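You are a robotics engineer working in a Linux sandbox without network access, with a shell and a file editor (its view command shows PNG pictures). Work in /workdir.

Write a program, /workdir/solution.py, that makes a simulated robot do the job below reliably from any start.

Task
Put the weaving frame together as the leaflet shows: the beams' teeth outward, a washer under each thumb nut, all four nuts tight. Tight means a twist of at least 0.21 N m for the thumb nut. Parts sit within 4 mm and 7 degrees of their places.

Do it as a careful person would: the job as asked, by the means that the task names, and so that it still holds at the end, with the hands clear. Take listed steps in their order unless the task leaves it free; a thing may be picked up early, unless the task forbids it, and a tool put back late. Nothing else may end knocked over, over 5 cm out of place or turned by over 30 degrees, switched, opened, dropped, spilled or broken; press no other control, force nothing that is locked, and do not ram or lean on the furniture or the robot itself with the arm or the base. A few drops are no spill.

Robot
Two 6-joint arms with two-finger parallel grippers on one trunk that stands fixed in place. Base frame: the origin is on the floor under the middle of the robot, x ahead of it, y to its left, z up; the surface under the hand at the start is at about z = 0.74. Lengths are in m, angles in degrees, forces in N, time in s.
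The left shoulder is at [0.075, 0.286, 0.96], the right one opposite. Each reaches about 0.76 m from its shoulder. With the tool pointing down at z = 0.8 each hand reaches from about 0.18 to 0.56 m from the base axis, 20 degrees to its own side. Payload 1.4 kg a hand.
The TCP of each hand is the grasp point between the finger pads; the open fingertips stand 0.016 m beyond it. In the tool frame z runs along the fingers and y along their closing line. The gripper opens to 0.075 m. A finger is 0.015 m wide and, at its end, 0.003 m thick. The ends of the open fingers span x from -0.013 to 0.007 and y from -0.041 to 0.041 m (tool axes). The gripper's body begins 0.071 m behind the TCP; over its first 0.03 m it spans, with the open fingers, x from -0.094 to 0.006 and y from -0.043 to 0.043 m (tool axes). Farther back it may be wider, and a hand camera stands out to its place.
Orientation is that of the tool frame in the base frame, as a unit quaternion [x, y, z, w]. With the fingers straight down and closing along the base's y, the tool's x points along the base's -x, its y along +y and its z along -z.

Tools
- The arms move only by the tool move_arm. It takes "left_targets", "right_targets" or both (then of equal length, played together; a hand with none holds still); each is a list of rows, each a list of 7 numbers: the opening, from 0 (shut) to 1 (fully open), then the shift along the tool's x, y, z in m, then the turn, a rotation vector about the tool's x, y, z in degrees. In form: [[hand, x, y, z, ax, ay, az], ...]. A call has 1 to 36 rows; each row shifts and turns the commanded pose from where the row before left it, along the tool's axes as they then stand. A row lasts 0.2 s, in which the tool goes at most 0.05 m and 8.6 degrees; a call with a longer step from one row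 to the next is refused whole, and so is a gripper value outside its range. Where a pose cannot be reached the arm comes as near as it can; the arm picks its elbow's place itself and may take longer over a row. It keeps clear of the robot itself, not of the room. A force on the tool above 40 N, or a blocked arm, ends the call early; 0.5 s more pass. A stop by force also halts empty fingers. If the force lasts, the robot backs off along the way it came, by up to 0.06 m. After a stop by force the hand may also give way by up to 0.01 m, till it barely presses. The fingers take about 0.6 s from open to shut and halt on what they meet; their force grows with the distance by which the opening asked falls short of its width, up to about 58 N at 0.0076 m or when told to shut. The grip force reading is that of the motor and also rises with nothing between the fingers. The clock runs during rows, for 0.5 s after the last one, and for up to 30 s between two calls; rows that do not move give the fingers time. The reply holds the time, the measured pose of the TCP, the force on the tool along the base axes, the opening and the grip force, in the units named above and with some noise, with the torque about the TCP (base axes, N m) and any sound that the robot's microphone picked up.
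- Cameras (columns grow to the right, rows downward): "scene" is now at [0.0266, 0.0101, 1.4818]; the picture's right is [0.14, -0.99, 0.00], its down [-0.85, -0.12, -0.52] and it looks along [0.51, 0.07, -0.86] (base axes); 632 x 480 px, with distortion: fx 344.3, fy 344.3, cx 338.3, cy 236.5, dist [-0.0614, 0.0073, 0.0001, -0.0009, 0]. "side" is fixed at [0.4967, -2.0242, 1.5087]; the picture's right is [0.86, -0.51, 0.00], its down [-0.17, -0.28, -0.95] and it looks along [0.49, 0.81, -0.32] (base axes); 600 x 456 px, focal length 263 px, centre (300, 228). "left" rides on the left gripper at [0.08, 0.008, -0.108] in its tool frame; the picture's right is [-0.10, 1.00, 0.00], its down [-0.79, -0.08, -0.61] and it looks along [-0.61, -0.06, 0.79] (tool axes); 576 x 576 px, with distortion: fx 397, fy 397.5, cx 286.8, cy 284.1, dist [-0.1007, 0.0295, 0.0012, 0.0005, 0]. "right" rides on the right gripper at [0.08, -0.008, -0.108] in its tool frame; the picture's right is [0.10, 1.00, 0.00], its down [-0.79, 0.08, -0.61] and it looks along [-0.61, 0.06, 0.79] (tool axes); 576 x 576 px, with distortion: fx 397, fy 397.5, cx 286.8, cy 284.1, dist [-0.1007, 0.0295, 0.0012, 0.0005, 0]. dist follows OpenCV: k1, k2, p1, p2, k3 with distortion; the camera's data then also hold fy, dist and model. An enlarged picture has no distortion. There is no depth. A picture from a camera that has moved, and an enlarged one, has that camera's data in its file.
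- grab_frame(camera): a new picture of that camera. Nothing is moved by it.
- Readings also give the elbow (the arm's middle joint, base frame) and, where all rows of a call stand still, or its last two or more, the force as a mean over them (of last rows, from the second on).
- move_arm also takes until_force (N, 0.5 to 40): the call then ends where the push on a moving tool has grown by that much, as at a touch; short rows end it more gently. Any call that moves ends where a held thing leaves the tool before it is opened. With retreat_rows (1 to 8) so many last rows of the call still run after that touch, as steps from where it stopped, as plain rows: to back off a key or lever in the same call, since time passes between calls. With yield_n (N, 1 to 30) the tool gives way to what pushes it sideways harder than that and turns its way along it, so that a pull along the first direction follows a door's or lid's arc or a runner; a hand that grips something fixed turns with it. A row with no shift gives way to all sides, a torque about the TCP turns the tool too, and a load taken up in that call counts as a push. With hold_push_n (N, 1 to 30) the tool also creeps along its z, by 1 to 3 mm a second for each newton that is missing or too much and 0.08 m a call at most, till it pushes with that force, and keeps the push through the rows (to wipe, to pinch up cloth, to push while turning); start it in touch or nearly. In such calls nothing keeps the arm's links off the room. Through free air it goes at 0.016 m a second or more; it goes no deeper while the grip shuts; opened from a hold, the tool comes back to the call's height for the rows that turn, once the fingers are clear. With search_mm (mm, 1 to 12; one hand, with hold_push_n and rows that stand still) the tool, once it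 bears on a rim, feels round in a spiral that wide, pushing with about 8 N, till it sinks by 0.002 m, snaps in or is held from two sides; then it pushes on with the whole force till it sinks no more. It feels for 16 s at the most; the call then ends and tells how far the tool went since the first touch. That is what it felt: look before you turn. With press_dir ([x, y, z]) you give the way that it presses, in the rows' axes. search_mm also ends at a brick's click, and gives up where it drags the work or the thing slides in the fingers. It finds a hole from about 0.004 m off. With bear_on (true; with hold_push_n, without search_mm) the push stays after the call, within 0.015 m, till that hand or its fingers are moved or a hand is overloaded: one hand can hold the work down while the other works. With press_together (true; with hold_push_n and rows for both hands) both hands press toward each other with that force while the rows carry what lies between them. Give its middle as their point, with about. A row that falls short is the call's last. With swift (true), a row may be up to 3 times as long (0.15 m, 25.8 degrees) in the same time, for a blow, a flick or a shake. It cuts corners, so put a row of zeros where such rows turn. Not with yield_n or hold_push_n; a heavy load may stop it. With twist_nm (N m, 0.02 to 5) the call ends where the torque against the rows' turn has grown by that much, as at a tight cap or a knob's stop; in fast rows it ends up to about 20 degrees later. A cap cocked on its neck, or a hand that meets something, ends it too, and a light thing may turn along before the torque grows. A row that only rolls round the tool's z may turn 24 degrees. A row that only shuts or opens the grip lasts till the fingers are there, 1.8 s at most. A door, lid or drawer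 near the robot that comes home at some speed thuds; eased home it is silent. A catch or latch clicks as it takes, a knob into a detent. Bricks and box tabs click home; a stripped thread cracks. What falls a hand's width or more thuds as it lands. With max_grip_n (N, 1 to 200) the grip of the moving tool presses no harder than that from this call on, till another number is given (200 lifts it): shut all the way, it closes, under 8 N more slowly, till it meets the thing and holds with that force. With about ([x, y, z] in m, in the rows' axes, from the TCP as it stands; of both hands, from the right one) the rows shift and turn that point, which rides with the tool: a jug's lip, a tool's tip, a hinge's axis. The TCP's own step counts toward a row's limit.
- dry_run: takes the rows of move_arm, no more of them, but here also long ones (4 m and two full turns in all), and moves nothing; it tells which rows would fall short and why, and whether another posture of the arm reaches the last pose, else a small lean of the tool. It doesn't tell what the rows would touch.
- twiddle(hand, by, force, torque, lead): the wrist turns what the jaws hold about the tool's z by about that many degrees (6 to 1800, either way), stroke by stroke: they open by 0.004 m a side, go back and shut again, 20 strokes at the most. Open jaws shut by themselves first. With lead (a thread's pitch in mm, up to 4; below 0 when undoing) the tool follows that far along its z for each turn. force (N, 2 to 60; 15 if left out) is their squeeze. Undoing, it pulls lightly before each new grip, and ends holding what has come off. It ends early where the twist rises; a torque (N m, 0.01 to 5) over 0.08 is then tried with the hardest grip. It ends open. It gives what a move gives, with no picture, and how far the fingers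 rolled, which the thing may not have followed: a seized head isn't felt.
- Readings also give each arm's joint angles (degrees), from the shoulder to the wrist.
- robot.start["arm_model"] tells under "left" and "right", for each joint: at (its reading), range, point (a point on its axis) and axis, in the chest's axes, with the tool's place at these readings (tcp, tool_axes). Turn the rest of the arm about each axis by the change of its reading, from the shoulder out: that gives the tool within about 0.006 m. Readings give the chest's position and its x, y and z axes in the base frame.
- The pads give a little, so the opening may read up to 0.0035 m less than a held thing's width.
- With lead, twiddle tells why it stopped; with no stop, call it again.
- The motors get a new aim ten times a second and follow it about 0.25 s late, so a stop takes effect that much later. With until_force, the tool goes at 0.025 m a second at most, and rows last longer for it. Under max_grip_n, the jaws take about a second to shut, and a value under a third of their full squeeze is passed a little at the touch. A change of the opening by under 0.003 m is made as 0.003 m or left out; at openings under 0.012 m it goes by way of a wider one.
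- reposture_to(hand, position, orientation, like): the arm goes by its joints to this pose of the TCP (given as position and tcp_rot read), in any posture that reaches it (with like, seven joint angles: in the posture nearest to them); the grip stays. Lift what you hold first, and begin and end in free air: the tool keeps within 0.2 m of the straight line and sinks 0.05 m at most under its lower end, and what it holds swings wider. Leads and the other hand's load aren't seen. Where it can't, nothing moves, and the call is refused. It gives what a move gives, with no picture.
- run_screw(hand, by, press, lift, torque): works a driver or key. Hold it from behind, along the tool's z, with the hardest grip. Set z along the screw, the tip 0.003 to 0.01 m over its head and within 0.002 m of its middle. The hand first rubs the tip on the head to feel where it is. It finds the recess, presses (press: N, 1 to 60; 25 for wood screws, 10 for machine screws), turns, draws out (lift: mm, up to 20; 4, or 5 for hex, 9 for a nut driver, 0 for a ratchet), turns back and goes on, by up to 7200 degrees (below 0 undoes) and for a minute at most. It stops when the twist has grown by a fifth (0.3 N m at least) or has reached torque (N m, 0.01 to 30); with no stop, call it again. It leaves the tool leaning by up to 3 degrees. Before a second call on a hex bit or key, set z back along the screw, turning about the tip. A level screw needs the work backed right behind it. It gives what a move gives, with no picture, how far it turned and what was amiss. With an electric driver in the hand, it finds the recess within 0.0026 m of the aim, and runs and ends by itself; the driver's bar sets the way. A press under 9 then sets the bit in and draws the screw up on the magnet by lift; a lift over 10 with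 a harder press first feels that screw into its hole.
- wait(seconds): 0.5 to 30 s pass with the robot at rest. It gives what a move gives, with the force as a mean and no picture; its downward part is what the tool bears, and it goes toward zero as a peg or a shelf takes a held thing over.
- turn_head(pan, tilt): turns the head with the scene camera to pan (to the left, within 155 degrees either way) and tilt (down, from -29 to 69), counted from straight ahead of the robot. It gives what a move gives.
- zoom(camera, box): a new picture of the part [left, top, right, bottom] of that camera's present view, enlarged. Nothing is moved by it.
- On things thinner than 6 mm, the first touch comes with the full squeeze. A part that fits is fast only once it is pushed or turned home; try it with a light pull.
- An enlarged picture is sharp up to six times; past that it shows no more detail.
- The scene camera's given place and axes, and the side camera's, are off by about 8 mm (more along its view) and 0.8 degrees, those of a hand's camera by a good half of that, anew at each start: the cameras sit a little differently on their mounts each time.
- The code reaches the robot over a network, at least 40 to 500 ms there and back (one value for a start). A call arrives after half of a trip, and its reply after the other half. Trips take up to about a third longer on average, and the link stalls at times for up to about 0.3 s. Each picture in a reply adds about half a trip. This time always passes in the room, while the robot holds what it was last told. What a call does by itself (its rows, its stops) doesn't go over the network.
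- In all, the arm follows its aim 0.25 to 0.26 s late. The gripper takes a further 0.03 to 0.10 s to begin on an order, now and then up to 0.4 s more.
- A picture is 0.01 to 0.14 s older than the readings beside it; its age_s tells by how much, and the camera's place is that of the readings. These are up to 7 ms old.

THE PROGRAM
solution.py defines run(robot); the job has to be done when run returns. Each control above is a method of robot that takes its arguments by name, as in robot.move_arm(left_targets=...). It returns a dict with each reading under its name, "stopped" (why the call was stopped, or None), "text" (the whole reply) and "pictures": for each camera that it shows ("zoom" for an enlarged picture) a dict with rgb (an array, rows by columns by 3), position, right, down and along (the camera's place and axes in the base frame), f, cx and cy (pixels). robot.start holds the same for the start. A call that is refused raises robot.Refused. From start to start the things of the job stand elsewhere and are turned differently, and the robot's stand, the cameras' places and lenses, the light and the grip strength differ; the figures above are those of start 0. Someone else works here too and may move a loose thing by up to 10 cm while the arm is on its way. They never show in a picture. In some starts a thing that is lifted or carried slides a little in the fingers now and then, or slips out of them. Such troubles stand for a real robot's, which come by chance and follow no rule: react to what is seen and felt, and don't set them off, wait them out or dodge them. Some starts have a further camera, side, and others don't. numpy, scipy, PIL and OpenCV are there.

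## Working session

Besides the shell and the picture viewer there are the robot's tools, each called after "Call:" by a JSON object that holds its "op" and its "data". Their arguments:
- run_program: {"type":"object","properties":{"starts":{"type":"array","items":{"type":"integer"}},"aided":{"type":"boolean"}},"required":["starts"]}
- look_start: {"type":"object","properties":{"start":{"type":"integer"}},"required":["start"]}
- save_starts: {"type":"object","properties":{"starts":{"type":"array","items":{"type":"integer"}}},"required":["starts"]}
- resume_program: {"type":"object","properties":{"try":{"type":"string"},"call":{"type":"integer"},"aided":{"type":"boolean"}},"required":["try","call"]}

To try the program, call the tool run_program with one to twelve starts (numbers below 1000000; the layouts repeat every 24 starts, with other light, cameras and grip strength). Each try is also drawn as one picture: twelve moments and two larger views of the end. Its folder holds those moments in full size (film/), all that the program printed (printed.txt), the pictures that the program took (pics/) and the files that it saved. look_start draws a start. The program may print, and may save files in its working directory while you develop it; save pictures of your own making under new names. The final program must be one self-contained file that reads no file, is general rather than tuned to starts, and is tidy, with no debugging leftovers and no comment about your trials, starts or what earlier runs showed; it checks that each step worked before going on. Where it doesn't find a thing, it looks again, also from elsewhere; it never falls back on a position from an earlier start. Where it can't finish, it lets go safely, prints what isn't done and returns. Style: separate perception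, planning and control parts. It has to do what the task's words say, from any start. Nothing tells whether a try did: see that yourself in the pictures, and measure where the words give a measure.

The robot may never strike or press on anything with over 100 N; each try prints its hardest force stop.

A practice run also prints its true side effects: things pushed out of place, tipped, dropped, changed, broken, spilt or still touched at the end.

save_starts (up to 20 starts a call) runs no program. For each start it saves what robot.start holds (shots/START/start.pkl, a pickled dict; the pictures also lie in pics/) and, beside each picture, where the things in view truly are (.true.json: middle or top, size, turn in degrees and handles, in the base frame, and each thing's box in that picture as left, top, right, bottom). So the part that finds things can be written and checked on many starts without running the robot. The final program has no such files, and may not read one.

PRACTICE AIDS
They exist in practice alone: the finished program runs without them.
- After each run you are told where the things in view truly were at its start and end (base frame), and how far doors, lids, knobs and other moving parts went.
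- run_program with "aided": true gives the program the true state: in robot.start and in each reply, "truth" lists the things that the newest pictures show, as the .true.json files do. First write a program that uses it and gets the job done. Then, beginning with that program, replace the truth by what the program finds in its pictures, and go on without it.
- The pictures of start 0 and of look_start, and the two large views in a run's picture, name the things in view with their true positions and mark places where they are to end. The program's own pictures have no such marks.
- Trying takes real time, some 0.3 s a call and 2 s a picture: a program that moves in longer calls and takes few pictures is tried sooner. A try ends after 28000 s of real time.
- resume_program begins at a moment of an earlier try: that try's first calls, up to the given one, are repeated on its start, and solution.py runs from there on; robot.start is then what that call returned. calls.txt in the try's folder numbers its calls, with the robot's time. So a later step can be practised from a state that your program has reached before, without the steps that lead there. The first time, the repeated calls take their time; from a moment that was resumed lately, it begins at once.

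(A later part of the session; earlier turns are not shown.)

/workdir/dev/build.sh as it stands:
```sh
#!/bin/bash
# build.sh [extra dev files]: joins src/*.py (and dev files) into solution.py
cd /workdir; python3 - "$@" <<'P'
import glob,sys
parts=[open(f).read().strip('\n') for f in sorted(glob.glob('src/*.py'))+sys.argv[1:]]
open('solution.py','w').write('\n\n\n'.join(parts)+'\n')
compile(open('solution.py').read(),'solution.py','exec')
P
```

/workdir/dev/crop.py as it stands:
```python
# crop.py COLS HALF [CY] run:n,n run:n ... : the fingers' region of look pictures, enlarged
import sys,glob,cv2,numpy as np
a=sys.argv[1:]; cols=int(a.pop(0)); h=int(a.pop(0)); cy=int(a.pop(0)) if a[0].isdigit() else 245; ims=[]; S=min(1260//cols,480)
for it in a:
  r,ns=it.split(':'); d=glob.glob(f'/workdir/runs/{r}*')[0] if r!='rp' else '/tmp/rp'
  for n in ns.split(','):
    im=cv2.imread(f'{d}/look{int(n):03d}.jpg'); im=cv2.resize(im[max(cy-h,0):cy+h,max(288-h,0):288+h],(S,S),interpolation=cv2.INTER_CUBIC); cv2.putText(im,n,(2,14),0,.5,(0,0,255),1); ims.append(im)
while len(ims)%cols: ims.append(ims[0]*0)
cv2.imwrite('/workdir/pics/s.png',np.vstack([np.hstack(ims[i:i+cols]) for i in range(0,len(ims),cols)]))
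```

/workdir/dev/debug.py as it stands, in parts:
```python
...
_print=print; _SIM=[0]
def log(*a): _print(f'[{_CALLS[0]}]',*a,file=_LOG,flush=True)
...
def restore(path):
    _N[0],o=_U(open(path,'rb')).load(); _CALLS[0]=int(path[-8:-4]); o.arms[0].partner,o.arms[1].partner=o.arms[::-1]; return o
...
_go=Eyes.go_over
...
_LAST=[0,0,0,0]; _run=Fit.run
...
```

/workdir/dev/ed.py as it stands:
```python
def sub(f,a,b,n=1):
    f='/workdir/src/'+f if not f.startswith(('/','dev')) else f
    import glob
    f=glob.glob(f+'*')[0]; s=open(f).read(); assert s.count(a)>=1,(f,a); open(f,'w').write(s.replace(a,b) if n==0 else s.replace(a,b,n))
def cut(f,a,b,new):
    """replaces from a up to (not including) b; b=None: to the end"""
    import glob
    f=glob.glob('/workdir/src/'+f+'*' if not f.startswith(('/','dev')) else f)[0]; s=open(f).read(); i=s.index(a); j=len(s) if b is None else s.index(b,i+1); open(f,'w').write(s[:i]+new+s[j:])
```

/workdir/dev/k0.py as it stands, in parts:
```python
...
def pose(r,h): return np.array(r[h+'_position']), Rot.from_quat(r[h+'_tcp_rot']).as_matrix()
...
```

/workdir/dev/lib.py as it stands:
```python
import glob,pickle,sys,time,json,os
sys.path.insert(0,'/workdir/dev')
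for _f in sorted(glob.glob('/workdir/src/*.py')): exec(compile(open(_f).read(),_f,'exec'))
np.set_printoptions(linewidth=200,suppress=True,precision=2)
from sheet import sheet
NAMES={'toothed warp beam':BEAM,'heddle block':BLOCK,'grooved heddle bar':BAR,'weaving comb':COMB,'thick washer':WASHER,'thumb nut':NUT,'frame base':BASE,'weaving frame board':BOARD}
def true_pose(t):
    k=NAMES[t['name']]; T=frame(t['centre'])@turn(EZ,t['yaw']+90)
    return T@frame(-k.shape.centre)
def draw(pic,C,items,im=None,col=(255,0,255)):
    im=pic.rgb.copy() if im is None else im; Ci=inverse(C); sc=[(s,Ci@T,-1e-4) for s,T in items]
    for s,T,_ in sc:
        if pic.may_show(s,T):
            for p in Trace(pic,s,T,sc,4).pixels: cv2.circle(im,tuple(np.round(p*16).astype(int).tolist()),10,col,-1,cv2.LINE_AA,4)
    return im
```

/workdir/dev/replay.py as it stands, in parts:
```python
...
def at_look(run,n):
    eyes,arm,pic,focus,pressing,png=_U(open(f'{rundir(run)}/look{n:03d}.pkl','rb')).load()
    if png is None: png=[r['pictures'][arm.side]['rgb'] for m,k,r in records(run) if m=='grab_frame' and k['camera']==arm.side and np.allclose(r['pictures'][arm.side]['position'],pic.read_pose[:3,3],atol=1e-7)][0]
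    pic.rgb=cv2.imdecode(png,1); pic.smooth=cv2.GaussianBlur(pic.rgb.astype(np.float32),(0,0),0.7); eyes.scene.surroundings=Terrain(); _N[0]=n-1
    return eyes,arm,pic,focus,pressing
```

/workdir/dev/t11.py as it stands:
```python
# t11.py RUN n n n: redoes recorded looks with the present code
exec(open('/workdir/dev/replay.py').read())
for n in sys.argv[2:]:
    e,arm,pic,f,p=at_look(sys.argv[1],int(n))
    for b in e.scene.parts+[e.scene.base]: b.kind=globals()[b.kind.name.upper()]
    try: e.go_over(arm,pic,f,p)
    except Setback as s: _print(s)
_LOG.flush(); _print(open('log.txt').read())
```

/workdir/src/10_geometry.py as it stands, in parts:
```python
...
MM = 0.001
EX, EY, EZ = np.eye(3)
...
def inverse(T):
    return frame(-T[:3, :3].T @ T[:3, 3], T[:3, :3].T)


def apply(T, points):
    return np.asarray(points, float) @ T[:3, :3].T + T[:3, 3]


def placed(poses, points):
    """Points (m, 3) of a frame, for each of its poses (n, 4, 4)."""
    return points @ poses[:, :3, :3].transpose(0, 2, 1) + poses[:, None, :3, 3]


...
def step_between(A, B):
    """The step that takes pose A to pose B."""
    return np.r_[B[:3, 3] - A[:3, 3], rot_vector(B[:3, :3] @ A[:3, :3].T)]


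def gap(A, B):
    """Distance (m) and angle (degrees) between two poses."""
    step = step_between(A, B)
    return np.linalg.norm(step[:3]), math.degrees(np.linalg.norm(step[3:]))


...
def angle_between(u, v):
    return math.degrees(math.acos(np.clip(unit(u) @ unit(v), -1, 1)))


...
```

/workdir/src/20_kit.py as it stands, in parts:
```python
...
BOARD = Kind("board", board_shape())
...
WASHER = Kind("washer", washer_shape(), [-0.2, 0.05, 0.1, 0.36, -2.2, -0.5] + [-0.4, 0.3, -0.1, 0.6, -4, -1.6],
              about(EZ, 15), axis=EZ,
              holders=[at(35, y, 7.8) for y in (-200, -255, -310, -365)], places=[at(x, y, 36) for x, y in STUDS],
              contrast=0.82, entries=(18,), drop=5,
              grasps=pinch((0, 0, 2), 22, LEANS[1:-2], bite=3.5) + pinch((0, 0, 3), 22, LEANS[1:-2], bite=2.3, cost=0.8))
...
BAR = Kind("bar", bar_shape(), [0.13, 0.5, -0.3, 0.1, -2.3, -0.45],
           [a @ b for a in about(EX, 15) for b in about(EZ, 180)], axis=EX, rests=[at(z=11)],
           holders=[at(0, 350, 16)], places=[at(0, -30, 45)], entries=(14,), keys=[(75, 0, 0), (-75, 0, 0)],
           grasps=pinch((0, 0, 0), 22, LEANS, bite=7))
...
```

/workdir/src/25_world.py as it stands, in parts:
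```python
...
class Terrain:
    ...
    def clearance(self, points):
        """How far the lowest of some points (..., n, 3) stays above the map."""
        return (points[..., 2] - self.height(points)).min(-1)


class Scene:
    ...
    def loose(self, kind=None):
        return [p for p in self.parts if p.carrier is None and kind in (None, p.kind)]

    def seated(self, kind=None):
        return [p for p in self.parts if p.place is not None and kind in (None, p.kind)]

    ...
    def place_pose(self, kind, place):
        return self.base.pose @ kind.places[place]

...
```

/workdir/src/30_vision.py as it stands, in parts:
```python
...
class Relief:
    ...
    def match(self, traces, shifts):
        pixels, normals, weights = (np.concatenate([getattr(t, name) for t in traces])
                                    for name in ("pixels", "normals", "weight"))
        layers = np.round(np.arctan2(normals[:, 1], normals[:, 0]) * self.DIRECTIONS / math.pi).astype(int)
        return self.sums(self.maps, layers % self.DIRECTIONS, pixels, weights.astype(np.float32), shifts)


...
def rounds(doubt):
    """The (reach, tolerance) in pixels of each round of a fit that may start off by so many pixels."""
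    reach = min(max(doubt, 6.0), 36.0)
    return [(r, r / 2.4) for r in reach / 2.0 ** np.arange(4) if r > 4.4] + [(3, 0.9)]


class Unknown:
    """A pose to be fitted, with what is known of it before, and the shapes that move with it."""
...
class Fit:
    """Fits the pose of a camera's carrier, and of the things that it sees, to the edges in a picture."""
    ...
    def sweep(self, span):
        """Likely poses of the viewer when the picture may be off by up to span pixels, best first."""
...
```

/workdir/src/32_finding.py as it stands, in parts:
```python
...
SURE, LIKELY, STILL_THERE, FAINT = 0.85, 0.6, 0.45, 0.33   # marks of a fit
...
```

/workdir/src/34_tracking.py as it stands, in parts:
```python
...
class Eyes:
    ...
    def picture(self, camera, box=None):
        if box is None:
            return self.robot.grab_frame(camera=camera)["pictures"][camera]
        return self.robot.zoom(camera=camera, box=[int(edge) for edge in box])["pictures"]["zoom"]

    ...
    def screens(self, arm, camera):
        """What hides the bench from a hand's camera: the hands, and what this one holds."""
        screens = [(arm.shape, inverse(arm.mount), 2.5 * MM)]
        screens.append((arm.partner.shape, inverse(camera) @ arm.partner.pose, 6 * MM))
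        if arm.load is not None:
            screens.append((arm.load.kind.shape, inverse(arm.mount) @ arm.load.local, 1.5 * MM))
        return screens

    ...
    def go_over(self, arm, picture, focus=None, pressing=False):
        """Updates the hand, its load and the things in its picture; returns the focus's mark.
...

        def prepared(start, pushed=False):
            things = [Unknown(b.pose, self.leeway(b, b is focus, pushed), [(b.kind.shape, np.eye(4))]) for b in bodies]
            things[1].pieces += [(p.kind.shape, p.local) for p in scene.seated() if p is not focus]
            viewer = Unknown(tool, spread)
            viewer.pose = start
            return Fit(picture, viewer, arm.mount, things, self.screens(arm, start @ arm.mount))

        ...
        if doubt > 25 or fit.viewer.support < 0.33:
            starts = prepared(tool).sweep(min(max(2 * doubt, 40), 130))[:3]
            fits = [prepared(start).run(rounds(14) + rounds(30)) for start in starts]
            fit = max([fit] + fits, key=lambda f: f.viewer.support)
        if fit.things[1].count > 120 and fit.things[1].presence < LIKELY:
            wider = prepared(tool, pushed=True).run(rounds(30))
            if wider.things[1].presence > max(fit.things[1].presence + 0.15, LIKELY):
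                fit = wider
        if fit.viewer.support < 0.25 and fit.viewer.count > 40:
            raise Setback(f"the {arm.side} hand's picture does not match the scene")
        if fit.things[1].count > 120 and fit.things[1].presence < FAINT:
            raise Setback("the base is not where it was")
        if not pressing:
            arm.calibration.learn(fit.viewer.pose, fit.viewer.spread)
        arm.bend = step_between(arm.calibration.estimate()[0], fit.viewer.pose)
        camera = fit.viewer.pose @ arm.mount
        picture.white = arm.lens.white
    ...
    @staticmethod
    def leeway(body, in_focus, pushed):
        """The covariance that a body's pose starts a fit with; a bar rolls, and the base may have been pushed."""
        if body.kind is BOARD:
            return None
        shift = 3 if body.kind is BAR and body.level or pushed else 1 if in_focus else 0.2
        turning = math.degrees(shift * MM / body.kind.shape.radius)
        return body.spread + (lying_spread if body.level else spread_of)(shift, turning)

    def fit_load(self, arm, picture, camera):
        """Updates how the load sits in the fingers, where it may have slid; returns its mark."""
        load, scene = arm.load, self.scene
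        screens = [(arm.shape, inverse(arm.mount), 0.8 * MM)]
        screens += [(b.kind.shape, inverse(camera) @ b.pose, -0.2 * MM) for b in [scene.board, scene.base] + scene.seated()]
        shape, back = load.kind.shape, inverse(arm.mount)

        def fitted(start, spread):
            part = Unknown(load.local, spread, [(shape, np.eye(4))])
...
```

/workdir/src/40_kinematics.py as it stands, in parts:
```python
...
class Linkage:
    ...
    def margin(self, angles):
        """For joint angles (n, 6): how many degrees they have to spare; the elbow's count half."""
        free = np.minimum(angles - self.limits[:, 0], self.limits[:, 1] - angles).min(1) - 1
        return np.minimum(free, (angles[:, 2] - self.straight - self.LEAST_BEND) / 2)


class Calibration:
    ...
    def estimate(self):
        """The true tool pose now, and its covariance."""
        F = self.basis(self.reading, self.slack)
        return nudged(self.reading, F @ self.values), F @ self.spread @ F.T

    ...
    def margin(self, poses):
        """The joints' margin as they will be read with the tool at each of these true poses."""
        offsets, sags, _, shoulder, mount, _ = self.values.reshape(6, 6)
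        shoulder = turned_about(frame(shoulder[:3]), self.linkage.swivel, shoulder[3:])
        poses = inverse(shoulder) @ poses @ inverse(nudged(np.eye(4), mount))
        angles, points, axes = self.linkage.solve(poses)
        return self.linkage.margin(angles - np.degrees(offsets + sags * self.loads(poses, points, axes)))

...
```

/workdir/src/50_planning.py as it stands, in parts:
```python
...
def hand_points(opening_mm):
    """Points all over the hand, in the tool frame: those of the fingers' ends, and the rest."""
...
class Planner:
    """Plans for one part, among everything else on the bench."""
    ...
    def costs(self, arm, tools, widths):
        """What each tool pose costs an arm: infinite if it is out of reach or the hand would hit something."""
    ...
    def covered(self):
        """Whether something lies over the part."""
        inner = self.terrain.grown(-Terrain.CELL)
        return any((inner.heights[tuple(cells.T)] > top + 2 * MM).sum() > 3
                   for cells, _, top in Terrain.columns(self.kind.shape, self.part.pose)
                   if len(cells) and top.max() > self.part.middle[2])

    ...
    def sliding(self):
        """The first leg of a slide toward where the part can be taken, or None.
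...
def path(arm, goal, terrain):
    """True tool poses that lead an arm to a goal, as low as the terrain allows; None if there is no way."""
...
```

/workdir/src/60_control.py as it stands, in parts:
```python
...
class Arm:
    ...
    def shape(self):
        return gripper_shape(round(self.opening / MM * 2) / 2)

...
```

```bash
cd /workdir && cat > /tmp/x.py <<'P'
exec(open('/workdir/dev/replay.py').read())
e,arm,pic,f,p=at_look('033_start34',224)
for b in e.scene.parts+[e.scene.base]: b.kind=globals()[b.kind.name.upper()]
r0=Fit.run
def rr(s,x):
    r0(s,x); _print(len(x),'%.2f/%.0f'%(s.viewer.support,s.viewer.count),['%.2f/%.0f'%(t.presence,t.count) for t in s.things],step_between(s.viewer.prior,s.viewer.pose)*([1000]*3+[57]*3)); return s
Fit.run=rr
_print(np.sqrt(np.diag(arm.calibration.estimate()[1]))*([1000]*3+[57]*3))
try: e.go_over(arm,pic,f,p)
except Setback as s: _print(s)
P
python3 /tmp/x.py; python3 dev/crop.py 3 288 288 033_start34:222,223,224,225,226,227
```

```text
[2.1 2.2 1.7 0.4 0.4 0.3]
4 0.20/569 ['0.16/373', '0.60/196'] [ 2.9  1.  -1.1 -0.4  0.1  0.2]
7 0.18/575 ['0.15/376', '0.51/198'] [ 3.1  1.  -1.1 -0.4  0.2  0.2]
7 0.40/594 ['0.86/392', '0.16/202'] [-6.9  2.2 -0.8 -0.9  0.   1.2]
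7 0.19/573 ['0.16/375', '0.58/198'] [ 3.   1.  -1.1 -0.4  0.1  0.2]
4 0.18/574 ['0.19/373', '0.70/201'] [ 3.7  0.7 -1.6 -0.   0.6  0.1]
the left hand's picture does not match the scene
```

View /workdir/pics/s.png

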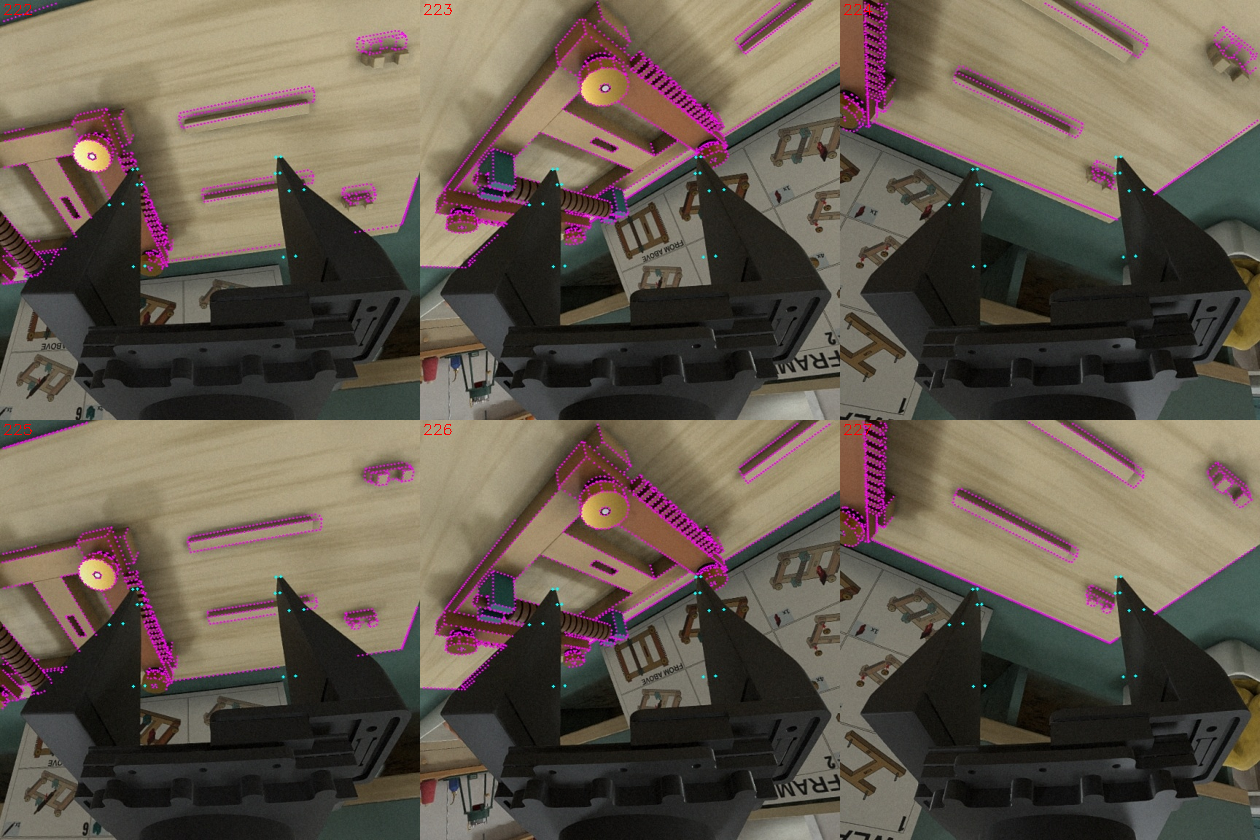

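```bash
cd /workdir && cat > dev/t12.py <<'P'
# first calibration looks of all runs: supports with the present code
exec(open('/workdir/dev/replay.py').read())
import re
out=[]
for d in sorted(glob.glob('/workdir/runs/03*')):
    run=os.path.basename(d)
    for l in open(d+'/log.txt'):
        m=re.match(r'\[\d+\] [lr](\d+) ([\d.]+)/\d+ b\S+ t ([\d.]+)/([\d.]+) *$',l)
        if m and (float(m.group(3))>4.5 or float(m.group(4))>1.5):
            try: e,arm,pic,f,p=at_look(run,int(m.group(1)))
            except Exception: continue
            for b in e.scene.parts+[e.scene.base]: b.kind=globals()[b.kind.name.upper()]
            b0=e.scene.base.pose; _LAST[:]=0,0,0,0
            try: _go(e,arm,pic,f,p)
            except Setback as s: _print(run,m.group(1),s)
            out.append((run,m.group(1),float(m.group(2)),_LAST[0],gap(b0,e.scene.base.pose)[0]*1000))
_print(len(out),np.mean([o[2:] for o in out],0).round(3).tolist())
for o in out:
    if abs(o[2]-o[3])>.04 or o[4]>2: _print(o[0],o[1],'%.2f %.2f base moved %.1f'%o[2:])
P
python3 dev/t12.py; python3 - <<'P'
import sys; sys.path.insert(0,'/workdir/dev')
from ed import *
cut('34','        def prepared(start, pushed=False):','        if fit.viewer.support < 0.25','''        def prepared(start, freedom=0.2):
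            things = [Unknown(b.pose, self.leeway(b, b is focus, freedom), [(b.kind.shape, np.eye(4))]) for b in bodies]
            things[1].pieces += [(p.kind.shape, p.local) for p in scene.seated() if p is not focus]
            viewer = Unknown(tool, spread)
            viewer.pose = start
            return Fit(picture, viewer, arm.mount, things, self.screens(arm, start @ arm.mount))

        doubt = 3 * picture.focal[0] / 0.17 * math.sqrt(np.trace(spread[:3, :3]) / 3 + (0.8 * MM) ** 2)
        fit = prepared(tool).run(rounds(doubt + picture.focal[0] / 60))
        if doubt > 25 or fit.viewer.support < 0.33:
            starts = prepared(tool).sweep(min(max(2 * doubt, 40), 130))[:3]
            starts = [prepared(start, 0).run(rounds(14) + rounds(30)).viewer.pose for start in starts]
            fit = max([fit] + [prepared(start).run(rounds(14)) for start in starts], key=lambda f: f.viewer.support)
        if fit.things[1].count > 120 and fit.things[1].presence < LIKELY:
            wider = prepared(tool, 3).run(rounds(30))
            if wider.things[1].presence > max(fit.things[1].presence + 0.15, LIKELY):
                fit = wider
''')
cut('34','    def leeway(body','    def fit_load','''    def leeway(body, in_focus, freedom):
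        """The covariance that a body's pose starts a fit with, if things may have moved by `freedom` mm; a bar rolls."""
        if body.kind is BOARD or not freedom:
            return None
        shift = max(freedom, 3 if body.kind is BAR and body.level else in_focus)
        turning = math.degrees(shift * MM / body.kind.shape.radius)
        return body.spread + (lying_spread if body.level else spread_of)(shift, turning)

''')
P
python3 dev/t12.py
```

```text
65 [0.594, 0.597, 0.242]
030_start24 1 0.49 0.57 base moved 0.4
030_start25 3 0.48 0.62 base moved 0.4
65 [0.594, 0.6, 0.226]
030_start24 1 0.49 0.56 base moved 0.4
030_start25 3 0.48 0.62 base moved 0.4
033_start34 222 0.36 0.55 base moved 0.4
```

```bash
cd /workdir && dev/build.sh dev/debug.py && python3 dev/t11.py 033_start34 205 222 && python3 dev/t7.py 3 | cut -c1-100
```

```text
[0] r205 0.49/755 b0.7/487 t 0.3/0.1 m 0.81 d 3.6/0.0
[0] l222 0.55/635 b0.8/349 t 6.5/5.3 

3 beL28>0(2) beL0>s(11) beL10>1(0) waL35>0(6) waR35>1(7) waR10>3(1) waR20>s(11) waL0>2(2) nuL28>0(2)
```

Call:
{"op": "run_program", "data": {"starts": [51,73,57,58]}}

```text
start 51: the program ran to its end; ended at 1820 s after 813 calls; force stops 0; side effects: none; picture: runs/034_start51/film.png
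truly, at the start (base frame, m): toothed warp beam middle [0.51, 0.32, 0.767], turned -90.0 degrees; heddle block middle [0.571, -0.324, 0.75], turned 126.0 degrees; toothed warp beam middle [0.51, 0.39, 0.767], turned -90.0 degrees; heddle block middle [0.538, -0.288, 0.772], turned -70.0 degrees; grooved heddle bar middle [0.453, 0.516, 0.76], turned -163.0 degrees; weaving comb middle [0.62, -0.24, 0.789], turned -90.0 degrees; thick washer middle [0.545, -0.08, 0.759], turned -90.0 degrees; thick washer middle [0.545, -0.135, 0.759], turned -90.0 degrees; thick washer middle [0.545, -0.19, 0.759], turned -90.0 degrees; thick washer middle [0.545, -0.245, 0.759], turned -90.0 degrees; thumb nut middle [0.393, -0.059, 0.756], turned -111.0 degrees; thumb nut middle [0.456, -0.044, 0.756], turned -88.0 degrees; thumb nut middle [0.402, -0.177, 0.756], turned 66.0 degrees; thumb nut middle [0.479, -0.226, 0.756], turned 79.0 degrees; frame base middle [0.52, 0.12, 0.776], turned -90.0 degrees; weaving frame board middle [0.51, 0.12, 0.754], turned -90.0 degrees
truly, at the end (base frame, m): toothed warp beam middle [0.529, 0.008, 0.777], turned -90.0 degrees; heddle block middle [0.453, 0.092, 0.78], turned -90.0 degrees; toothed warp beam middle [0.528, 0.236, 0.777], turned 90.0 degrees; heddle block middle [0.603, 0.093, 0.78], turned -90.0 degrees; grooved heddle bar middle [0.526, 0.093, 0.794], turned 90.0 degrees; weaving comb middle [0.528, 0.162, 0.791], turned -90.0 degrees; thumb nut middle [0.602, 0.232, 0.796], turned -131.0 degrees; thumb nut middle [0.603, 0.012, 0.796], turned -124.0 degrees; thumb nut middle [0.453, 0.012, 0.796], turned 148.0 degrees; thumb nut middle [0.452, 0.232, 0.796], turned 102.0 degrees
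Looking again: the comb does not go on.
The weaving frame is put together.

start 73: the program ran to its end; ended at 698 s after 390 calls; force stops 0; side effects: none; picture: runs/034_start73/film.png
truly, at the start (base frame, m): toothed warp beam middle [0.51, 0.37, 0.767], turned -90.0 degrees; heddle block middle [0.649, -0.269, 0.753], turned 146.0 degrees; toothed warp beam middle [0.51, 0.44, 0.767], turned -90.0 degrees; heddle block middle [0.392, -0.155, 0.772], turned -151.0 degrees; grooved heddle bar middle [0.472, 0.586, 0.76], turned 82.0 degrees; weaving comb middle [0.62, -0.19, 0.789], turned -90.0 degrees; thick washer middle [0.545, -0.03, 0.759], turned -90.0 degrees; thick washer middle [0.545, -0.085, 0.759], turned -90.0 degrees; thick washer middle [0.545, -0.14, 0.759], turned -90.0 degrees; thick washer middle [0.545, -0.195, 0.759], turned -90.0 degrees; thumb nut middle [0.436, -0.028, 0.756], turned 9.0 degrees; thumb nut middle [0.489, -0.088, 0.756], turned -177.0 degrees; thumb nut middle [0.484, -0.214, 0.756], turned -50.0 degrees; thumb nut middle [0.375, -0.235, 0.756], turned 74.0 degrees; frame base middle [0.52, 0.17, 0.776], turned -90.0 degrees; weaving frame board middle [0.51, 0.17, 0.754], turned -90.0 degrees
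truly, at the end (base frame, m): toothed warp beam middle [0.52, 0.054, 0.777], turned -90.0 degrees; heddle block middle [0.528, -0.283, 0.75], turned 161.0 degrees; toothed warp beam middle [0.521, 0.284, 0.777], turned 90.0 degrees; heddle block middle [0.38, 0.062, 0.772], turned -30.0 degrees; grooved heddle bar middle [0.472, 0.586, 0.76], turned 82.0 degrees; weaving comb middle [0.62, -0.19, 0.789], turned -90.0 degrees; thick washer middle [0.555, -0.035, 0.759], turned -90.0 degrees; thick washer middle [0.445, 0.059, 0.787], turned -155.0 degrees; thick washer middle [0.595, 0.058, 0.787], turned -9.0 degrees; thick washer middle [0.596, 0.279, 0.787], turned -155.0 degrees; thumb nut middle [0.436, -0.028, 0.756], turned 9.0 degrees; thumb nut middle [0.489, -0.088, 0.756], turned -177.0 degrees; thumb nut middle [0.484, -0.214, 0.756], turned -50.0 degrees; thumb nut middle [0.375, -0.235, 0.756], turned 74.0 degrees
Looking again: the washer cannot be set down as it is held.
Looking again: the block has not come along.
Looking again: no washer can be taken to its place.
Looking again: no washer can be taken to its place.
Looking again: no washer can be taken to its place.
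Looking again: no washer can be taken to its place.
Looking again: no washer can be taken to its place.
Not done: a washer is not in its place; a nut is not in its place; a nut is not in its place; a nut is not in its place; a nut is not in its place; a block is not in its place; a block is not in its place; a bar is not in its place; a comb is not in its place.

start 57: the program ran to its end; ended at 1446 s after 697 calls; force stops 0; side effects: none; picture: runs/034_start57/film.png
truly, at the start (base frame, m): toothed warp beam middle [0.51, 0.27, 0.767], turned -90.0 degrees; heddle block middle [0.494, -0.088, 0.772], turned 7.0 degrees; toothed warp beam middle [0.51, 0.34, 0.767], turned -90.0 degrees; heddle block middle [0.417, -0.254, 0.772], turned 9.0 degrees; grooved heddle bar middle [0.458, 0.48, 0.76], turned 2.0 degrees; weaving comb middle [0.62, -0.29, 0.789], turned -90.0 degrees; thick washer middle [0.545, -0.13, 0.759], turned -90.0 degrees; thick washer middle [0.545, -0.185, 0.759], turned -90.0 degrees; thick washer middle [0.545, -0.24, 0.759], turned -90.0 degrees; thick washer middle [0.545, -0.295, 0.759], turned -90.0 degrees; thumb nut middle [0.461, -0.146, 0.756], turned 79.0 degrees; thumb nut middle [0.513, -0.343, 0.756], turned -29.0 degrees; thumb nut middle [0.401, -0.194, 0.756], turned 34.0 degrees; thumb nut middle [0.382, -0.337, 0.756], turned -156.0 degrees; frame base middle [0.52, 0.07, 0.776], turned -90.0 degrees; weaving frame board middle [0.51, 0.07, 0.754], turned -90.0 degrees
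truly, at the end (base frame, m): toothed warp beam middle [0.527, -0.043, 0.777], turned -89.0 degrees; heddle block middle [0.6, 0.044, 0.78], turned 91.0 degrees; toothed warp beam middle [0.522, 0.186, 0.777], turned 91.0 degrees; heddle block middle [0.45, 0.04, 0.78], turned 91.0 degrees; grooved heddle bar middle [0.526, 0.042, 0.794], turned -89.0 degrees; weaving comb middle [0.524, 0.112, 0.791], turned -90.0 degrees; thick washer middle [0.451, -0.039, 0.787], turned 154.0 degrees; thick washer middle [0.597, 0.184, 0.787], turned 174.0 degrees; thick washer middle [0.603, -0.037, 0.787], turned 2.0 degrees; thumb nut middle [0.602, -0.037, 0.796], turned 89.0 degrees; thumb nut middle [0.447, 0.18, 0.796], turned -75.0 degrees; thumb nut middle [0.597, 0.183, 0.796], turned 72.0 degrees; thumb nut middle [0.452, -0.04, 0.796], turned -121.0 degrees
The weaving frame is put together.

start 58: the program ran to its end; ended at 1460 s after 825 calls; force stops 0; side effects: none; picture: runs/034_start58/film.png
truly, at the start (base frame, m): toothed warp beam middle [0.51, 0.22, 0.767], turned -90.0 degrees; heddle block middle [0.503, -0.395, 0.772], turned -62.0 degrees; toothed warp beam middle [0.51, 0.29, 0.767], turned -90.0 degrees; heddle block middle [0.58, -0.256, 0.772], turned -85.0 degrees; grooved heddle bar middle [0.587, 0.417, 0.76], turned 74.0 degrees; weaving comb middle [0.62, -0.34, 0.789], turned -90.0 degrees; thick washer middle [0.545, -0.18, 0.759], turned -90.0 degrees; thick washer middle [0.545, -0.235, 0.759], turned -90.0 degrees; thick washer middle [0.545, -0.29, 0.759], turned -90.0 degrees; thick washer middle [0.545, -0.345, 0.759], turned -90.0 degrees; thumb nut middle [0.56, -0.393, 0.756], turned -177.0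 degrees; thumb nut middle [0.427, -0.165, 0.756], turned 10.0 degrees; thumb nut middle [0.424, -0.38, 0.756], turned 155.0 degrees; thumb nut middle [0.381, -0.242, 0.756], turned -70.0 degrees; frame base middle [0.52, 0.02, 0.776], turned -90.0 degrees; weaving frame board middle [0.51, 0.02, 0.754], turned -90.0 degrees
truly, at the end (base frame, m): toothed warp beam middle [0.525, 0.134, 0.777], turned 89.0 degrees; heddle block middle [0.596, -0.012, 0.78], turned -91.0 degrees; toothed warp beam middle [0.52, -0.095, 0.777], turned -92.0 degrees; heddle block middle [0.446, -0.009, 0.78], turned -91.0 degrees; grooved heddle bar middle [0.522, -0.01, 0.794], turned 89.0 degrees; weaving comb middle [0.523, 0.059, 0.791], turned -92.0 degrees; thick washer middle [0.594, -0.092, 0.787], turned -137.0 degrees; thick washer middle [0.6, 0.127, 0.787], turned -92.0 degrees; thumb nut middle [0.45, 0.131, 0.796], turned -164.0 degrees; thumb nut middle [0.6, 0.127, 0.796], turned 10.0 degrees; thumb nut middle [0.444, -0.089, 0.796], turned -156.0 degrees; thumb nut middle [0.594, -0.092, 0.796], turned -161.0 degrees
Looking again: the beam is not in the fingers as it was.
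Looking again: the beam is not in the fingers as it was.
Looking again: the nut is not in the fingers as it was.
The weaving frame is put together.
```

```bash
cd /workdir && W=230 dev/L 034_start73
```

```text
== 034_start73
[15] SURVEY 12s base [516.2 167.6] beam [507 367 767]; beam [507 437 767]; comb [615 -192 789]; block [388 -157 772]; block~ [644 -271 753]; bar [469 584 760]; nut [432 -30 756]; nut [485 -90 756]; nut [479 -216 756]; nut [370 -23
[36] MOVE left beam from [506.6 367.5 767.] cost 1.8 lean 20 w 0.0357 to 0 t=73
[73] MOVE left beam from [506.7 437.7 767.] cost 8.6 lean 10 w 0.0357 to (([377.1, 181. , 749.]), 90, 0) t=165
[92] MOVE left beam from [382.5 180.6 757.] cost 0.3 lean 10 w 0.0357 to 1 t=201
[118] MOVE left washer from [540.8 -32.6 758.8] cost 4.1 lean 35 w 0.022 to 0 t=252
[128] SETBACK Looking again: the washer cannot be set down as it is held. hover<seat<carry<fill<work sim 226 real 266
[144] SURVEY 11s base [516. 167.5] comb [615 -192 789]; block~ [644 -271 753]; block [388 -157 772]; bar [469 584 760]; nut [485 -90 756]; nut [370 -237 756]; nut [432 -30 756]; nut [479 -216 756]; washer [541 -87 759]; washer [54
[144] MOVE right washer from [540.3 -197.1 758.8] cost 11.7 lean 0 w 0.022 to (([406. , -90.5, 749.]), 0, 0) t=299
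[163] MOVE left washer from [406.5 -90.1 751.] cost 3.6 lean 28 w 0.022 to 0 t=352
[194] MOVE right washer from [540.7 -142. 758.8] cost 14.5 lean 20 w 0.022 to (([395.5, -83. , 749.]), 0, 0) t=418
[214] MOVE left washer from [396.3 -82.6 751.] cost 5.5 lean 35 w 0.022 to 1 t=460
[218] True FOUND AGAIN 79/0 True 0s
[218] MOVE right block from [387.8 -157.1 772.] cost 3.5 lean 0 w 0.02 to (([376. , 59.5, 749.]), 60, 0) t=476
[240] MOVE left washer from [428.2 -155.1 751.] cost 5.5 lean 35 w 0.022 to 1 t=525
[270] MOVE right washer from [540.4 -87.2 758.9] cost 2.0 lean 28 w 0.022 to 3 t=598
[296] SLIDE right block [644. -270.9 752.7] by [-90. 0. 0.] lean 43
[298] True FOUND AGAIN 0/0 False 0s
[304] False FOUND AGAIN 0/0 False 3s
[304] SETBACK Looking again: the block has not come along. slide<carry<fill<work sim 550 real 695
[317] SURVEY 10s base [516.5 167.2] comb [615 -192 789]; block [376 60 772]; block [573 -276 750]; bar [469 584 760]; nut [370 -237 756]; nut [484 -90 756]; nut [432 -30 756]; nut [479 -216 756]; washer~ [550 -37 760] seated 5
[317] SLIDE right block [573.1 -276.4 750.] by [-50. -10. 0.] lean 28
[319] True FOUND AGAIN 0/0 True 2s
[324] True FOUND AGAIN 53/149 False 2s
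[324] slid to [515.8 -294.2 760.4] False
[324] SETBACK Looking again: no washer can be taken to its place. fill<work sim 589 real 740
[337] SURVEY 10s base [516.5 167.3] comb [615 -192 789]; block [376 60 772]; block [523 -285 750]; bar [469 584 760]; nut [370 -237 756]; nut [485 -90 756]; nut [432 -30 756]; nut [479 -216 756]; washer~ [550 -37 760] seated 5
[337] SETBACK Looking again: no washer can be taken to its place. fill<work sim 602 real 759
[347] SURVEY 13s base [516.5 167.3] comb [615 -192 789]; block [523 -285 750]; block [376 60 772]; bar [469 584 760]; nut [370 -237 756]; nut [485 -90 756]; nut [432 -30 756]; nut [479 -216 756]; washer~ [550 -37 760] seated 5
[368] SETBACK Looking again: no washer can be taken to its place. fill<work sim 674 real 827
[380] SURVEY 10s base [516.6 167.3] comb [615 -192 789]; block [523 -285 750]; block [376 60 772]; bar [469 584 760]; nut [370 -237 756]; nut [485 -90 756]; nut [432 -30 756]; nut [479 -216 756]; washer~ [550 -37 760] seated 5
[380] SETBACK Looking again: no washer can be taken to its place. fill<work sim 688 real 848
[390] SURVEY 13s base [516.6 167.3] comb [615 -192 789]; block [523 -285 750]; block [376 60 772]; bar [469 584 760]; nut [370 -237 756]; nut [485 -90 756]; nut [432 -30 756]; nut [479 -216 756]; washer~ [550 -37 760] seated 5
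[390] SETBACK Looking again: no washer can be taken to its place. fill<work sim 688 real 861
[390] PRINT Not done: a washer is not in its place; a nut is not in its place; a nut is not in its place; a nut is not in its place; a nut is not in its place; a block is not in its place; a block is not in its place; a bar is not
```

View /workdir/runs/034_start73/film.png

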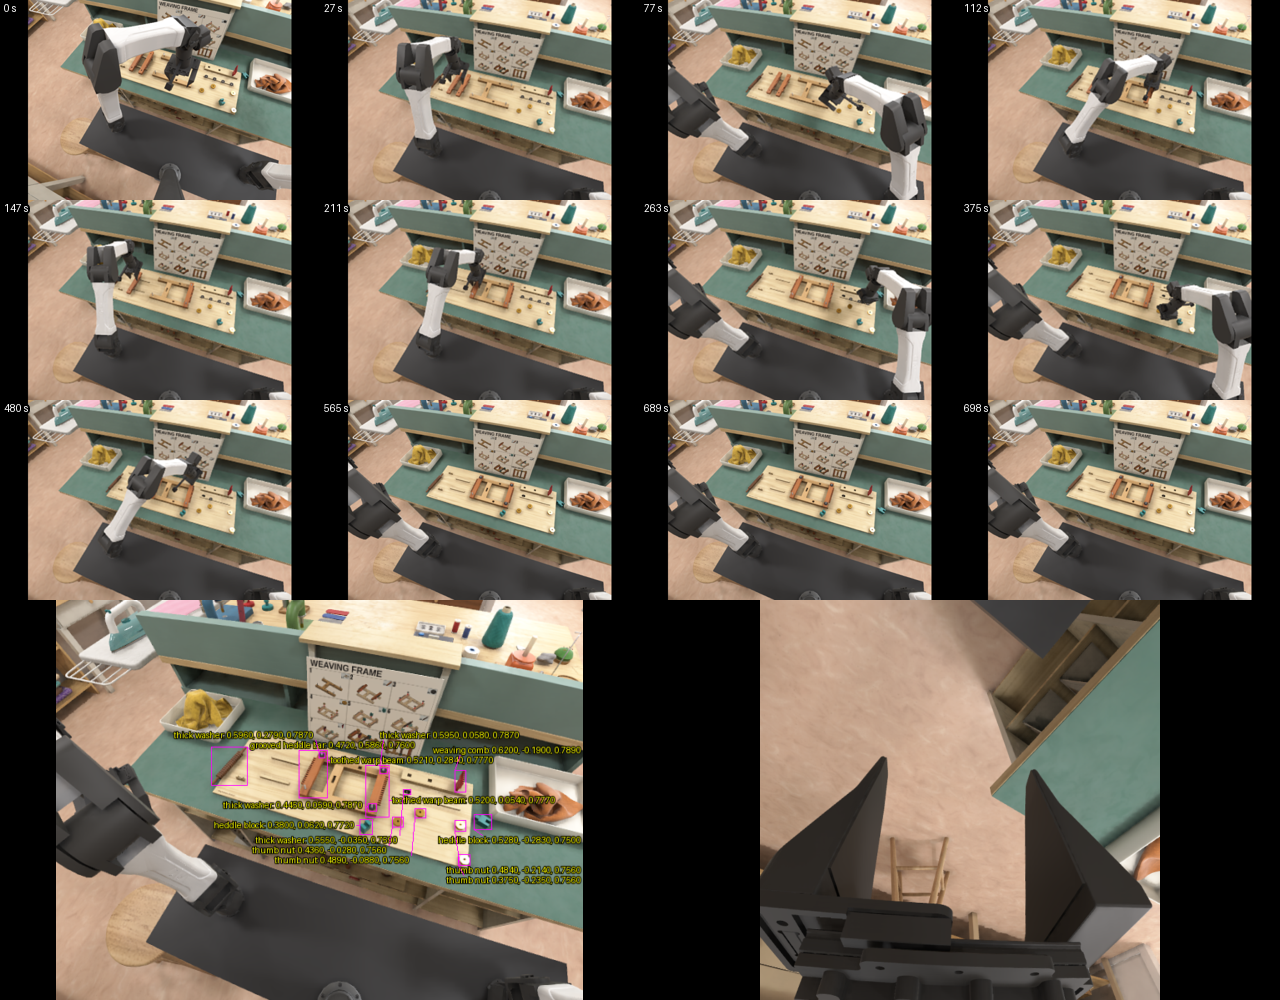

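```bash
cd /workdir && sed -n '/\[118\] MOVE/,/SETBACK/p' runs/034_start73/log.txt | cut -c1-120; ls runs/034_start73/snap*; cat > /tmp/x.py <<'P'
exec(open('/workdir/dev/replay.py').read())
run=sys.argv[1]; n=int(sys.argv[2])
e,arm,pic,f,p=at_look(run,n)
for b in e.scene.parts+[e.scene.base]: b.kind=globals()[b.kind.name.upper()]
_print('before',f.local[:3,3]*1000, f.local[:3,2])
_go(e,arm,pic,f,p)
_print('after',f.local[:3,3]*1000, f.local[:3,2]*100, 'opening',arm.opening)
pl=Planner(e.scene,[arm,arm.partner],f)
poses=e.scene.place_pose(WASHER,0)@WASHER.spins; tools=poses@inverse(f.local); tools[:,2,3]+=.0065
_print('lean',np.degrees(np.arccos(-tools[0,2,2])),'slant',np.degrees(np.arcsin(tools[0,2,1])))
_print('margin',arm.calibration.margin(tools))
ends=placed(tools,np.r_[hand_points(32)[0],hand_points(22)[0]]); _print('tight',pl.tight.clearance(ends)*1000); _print('room',pl.wide.clearance(placed(tools,hand_points(32)[1]))*1000)
_print(pl.costs(arm,tools,.022))
P
python3 /tmp/x.py 034_start73 $(grep -B1 "SETBACK.*cannot be set" runs/034_start73/log.txt | head -1 | sed -E 's/.* [lr]([0-9]+) .*m .*/\1/')
```

```text
[118] MOVE left washer from [540.8 -32.6 758.8] cost 4.1 lean 35 w 0.022 to 0 t=252
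[120] l45 0.55/935 b0.9/328 t 1.1/0.1 m 1.17 d 0.2/0.0
[122] l46 0.52/875 b0.8/407 t 0.5/0.0 m 1.24 d 0.2/0.1
[125] l47 0.51/785 b0.7/399 t 0.6/0.1 m 1.23 d 0.1/0.3
[128] l48 0.50/888 b0.8/421 t 0.6/0.2 m 1.08 d 3.1/0.5
[128] SETBACK Looking again: the washer cannot be set down as it is held. hover<seat<carry<fill<work sim 226 real 266
runs/034_start73/snap0036.pkl
runs/034_start73/snap0073.pkl
runs/034_start73/snap0092.pkl
runs/034_start73/snap0118.pkl
runs/034_start73/snap0144.pkl
runs/034_start73/snap0163.pkl
runs/034_start73/snap0194.pkl
runs/034_start73/snap0214.pkl
runs/034_start73/snap0218.pkl
runs/034_start73/snap0240.pkl
runs/034_start73/snap0270.pkl
runs/034_start73/snap0296.pkl
runs/034_start73/snap0317.pkl
before [ 2.8 -0.  14.2] [-0.6  0.  -0.8]
after [ 1.1 -0.  11.6] [-56.9  -0.9 -82.2] opening 0.02
lean 34.6905923166028 slant -0.5372267888604711
margin [ 11.6  18.4  22.6  24.9  25.5  24.6  22.   17.5  10.   -8.1  -8.1 -15.6 -22.7 -29.1 -41.5 -53.1 -61.8 -50.6 -39.  -26.9 -21.4 -14.   -8.1  -3.5]
tight [-0.1 -0.1 -0.  -0.  -0.  -0.  -0.  -0.1 -0.1 -0.1 -0.1 -0.1 -0.1 -0.1 -0.  -0.  -0.  -0.  -0.  -0.1 -0.1 -0.1 -0.1 -0.1]
room [26.3 26.3 26.3 25.9 25.  25.9 25.9 25.9 25.9 25.9 25.9 26.3 26.3 26.3 26.3 26.3 26.  25.9 25.9 26.  25.9 25.9 25.9 26.3]
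[inf inf inf inf inf inf inf inf inf inf inf inf inf inf inf inf inf inf inf inf inf inf inf inf]
```

```bash
cd /workdir && cat > /tmp/x.py <<'P'
exec(open('/workdir/dev/replay.py').read())
h=restore('/workdir/runs/034_start73/snap0317.pkl'); sc=h.scene; w=sc.loose(WASHER)[0]
_print(apply(inverse(sc.board.pose),w.middle)*1000,w.pose[:3,2],angle_between(w.pose[:3,2],EZ))
pl=Planner(sc,h.arms,w); _print('covered',pl.covered())
tools=(w.pose@WASHER.spins[:,None]@WASHER.grasps).reshape(-1,4,4)
lean=np.degrees(np.arccos(-tools[:,2,2])); slant=np.degrees(np.arcsin(abs(tools[:,2,1])))
ends=placed(tools,np.r_[hand_points(32)[0],hand_points(22)[0]]); t=pl.tight.clearance(ends)*1000; r=pl.wide.clearance(placed(tools,hand_points(32)[1]))*1000
for a in h.arms:
    m=a.calibration.margin(tools); ok=(lean<57)&(slant<36); _print(a.side,ok.sum(),(ok&(m>2)).sum(),(ok&(m>2)&(r>3)).sum(),(ok&(m>2)&(r>3)&(t>.3)).sum(), np.sort(t[ok&(m>2)&(r>3)])[-8:])
_print(pl.sliding())
P
python3 /tmp/x.py; sed -n 1,58p src/20_kit.py
```

```text
[  44.3 -204.6   10.9] [ 1. -0.  0.] 89.66848443135598
covered False
left 6 0 0 0 []
right 6 0 0 0 []
None
# ======================================================================================
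# The kit and the gripper: shapes, places in the finished frame, and ways to hold each part
# ======================================================================================
ALONG_X = np.array([[0, 0, 1.0], [1, 0, 0], [0, 1, 0]])   # an outline in (y, z), drawn out along x
DOWN = np.diag([-1.0, 1.0, -1.0])                         # fingers down, camera toward the robot
BOARD_HALF = np.array([0.1545, 0.4191])
BOARD_THICKNESS = 0.009
FINGER_END = np.array([[6.5, -16], [6, 16], [-4, 16], [-36, -16]])   # its inner face, tool x and z, mm


def at(x=0.0, y=0.0, z=0.0, yaw=0.0):
    """A pose from millimetres and degrees."""
    return frame(np.array([x, y, z]) * MM) @ turn(EZ, yaw)


def board_shape():
    s = Shape()
    s.box(-154.5, 154.5, -419.1, 419.1, -9, 0, (0.3, 0.3, 1))
    s.box(88, 132, -395, -175, 0, 16, (0.3, 1, 1))
    for y in (-200, -270):
        s.rim(rectangle(103.4, 116.6, y - 6.6, y + 6.6), 16)
    s.box(31, 39, -382, -182.5, 0, 7.8, (0.3, 1, 1))
    for side in (-1, 1):
        s.box(side * 45 - 5, side * 45 + 5, 180, 297, 0, 10, (0.3, 1, 1))
        for y in (205, 275):
            s.box(side * 90 - 4, side * 90 + 4, y - 4, y + 4, 0, 10, (0, 0, 0))
        s.box(side * 78 - 4, side * 78 + 4, 334.5, 365.5, 0, 11, (0.3, 0.5, 0.5))
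        for y in (336.7, 355.6):
            s.box(side * 78 - 4, side * 78 + 4, y, y + 7.7, 11, 19, (0, 0.5, 0.5))
    return s


def base_shape():
    s = Shape()
    half = [[-88, -130], [-62, -130], [-62, 24], [62, 24], [62, -130], [88, -130]]
    rest = [[88, 130], [62, 130], [62, 56], [-62, 56], [-62, 130], [-88, 130]]
    s.prism(np.array(half + rest, float), 0, 20, weights=(0.3, 1, 1), solid=False)
    s.box(-88, 88, 24, 56, 0, 20, (0, 0, 0))
    s.rim(rectangle(-15.6, 15.6, 35.5, 44.5), 20)
    for x in (-75, 75):
        s.box(x - 13, x + 13, -130, 130, 0, 20, (0, 0, 0))
        s.rim(rectangle(x - 6.45, x + 6.45, -36.45, -23.55), 20)
        for y in (-110, 110):
            s.cylinder(3, 20, 53, (x, y), weights=(0, 1, 0.3))
    return s


def beam_shape():
    s = Shape()
    s.box(-97.8, 97.8, -12.9, 12.9, 0, 16, (0.5, 1, 1))
    for x in (-75, 75):
        s.rim(polygon(3.65, 24, (x, 0)), 16, weight=2)
    s.teeth(range(-56, 57, 8), 1.9, -22.8, -12, 8.4, 16, weights=(0.3, 0.3, 0.5))
    return s


def washer_shape():
    s = Shape()
```

```bash
cd /workdir && sed -n 56,62p src/20_kit.py && grep -n "WASHER\|\.drop" src/*.py | grep -v "^src/20" | cut -c1-170; W=200 dev/L 034_start58 "SETBACK|STOP|SOUND"; W=200 dev/L 034_start51 "SETBACK|STOP|SOUND"
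```

```text
def washer_shape():
    s = Shape()
    s.cylinder(11, 0, 4, weights=(0.7, 1, 1))
    s.rim(polygon(3.6, 24), 4)
    return s

src/32_finding.py:78:    tilts = np.arange(18, 91 if kind is WASHER else 180, 18) if small else (9, 18, 28)
src/34_tracking.py:124:    def find_parts(self, finder, earlier=(), kinds=(BEAM, COMB, BLOCK, BAR, NUT, WASHER)):
src/50_planning.py:141:        goals = self.options([shifted(self.scene.place_pose(self.kind, place), EZ * self.kind.drop / 2) for place in places])[0]
src/50_planning.py:224:        tools[:, 2, 3] += 1.5 * MM + self.kind.drop
src/65_handling.py:99:        sink = self.SINK * (part.kind is WASHER)
src/65_handling.py:124:        least = 0 if part.kind is WASHER and (pressing or glance) else FAINT
src/65_handling.py:146:        return shifted(tool, EZ * np.clip(-room, 0, arm.load.kind.drop))
== 034_start58
[45] STOP move_arm stopped in row 6 (left hand): the held thing left the tool; the commanded pose is now the measured one
[45] SETBACK Looking again: the beam is not in the fingers as it was. check_load<take<carry<fill<work sim 107 real 95
[98] STOP move_arm stopped in row 6 (left hand): the held thing left the tool; the commanded pose is now the measured one
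[98] SETBACK Looking again: the beam is not in the fingers as it was. check_load<take<carry<fill<work sim 179 real 194
[408] STOP move_arm stopped in row 3 (right hand): the held thing left the tool; the commanded pose is now the measured one
[408] SETBACK Looking again: the nut is not in the fingers as it was. check_load<take<carry<fill<work sim 663 real 1030
== 034_start51
[771] SETBACK Looking again: the comb does not go on. enter<seat<carry<fill<work sim 1739 real 4515
```

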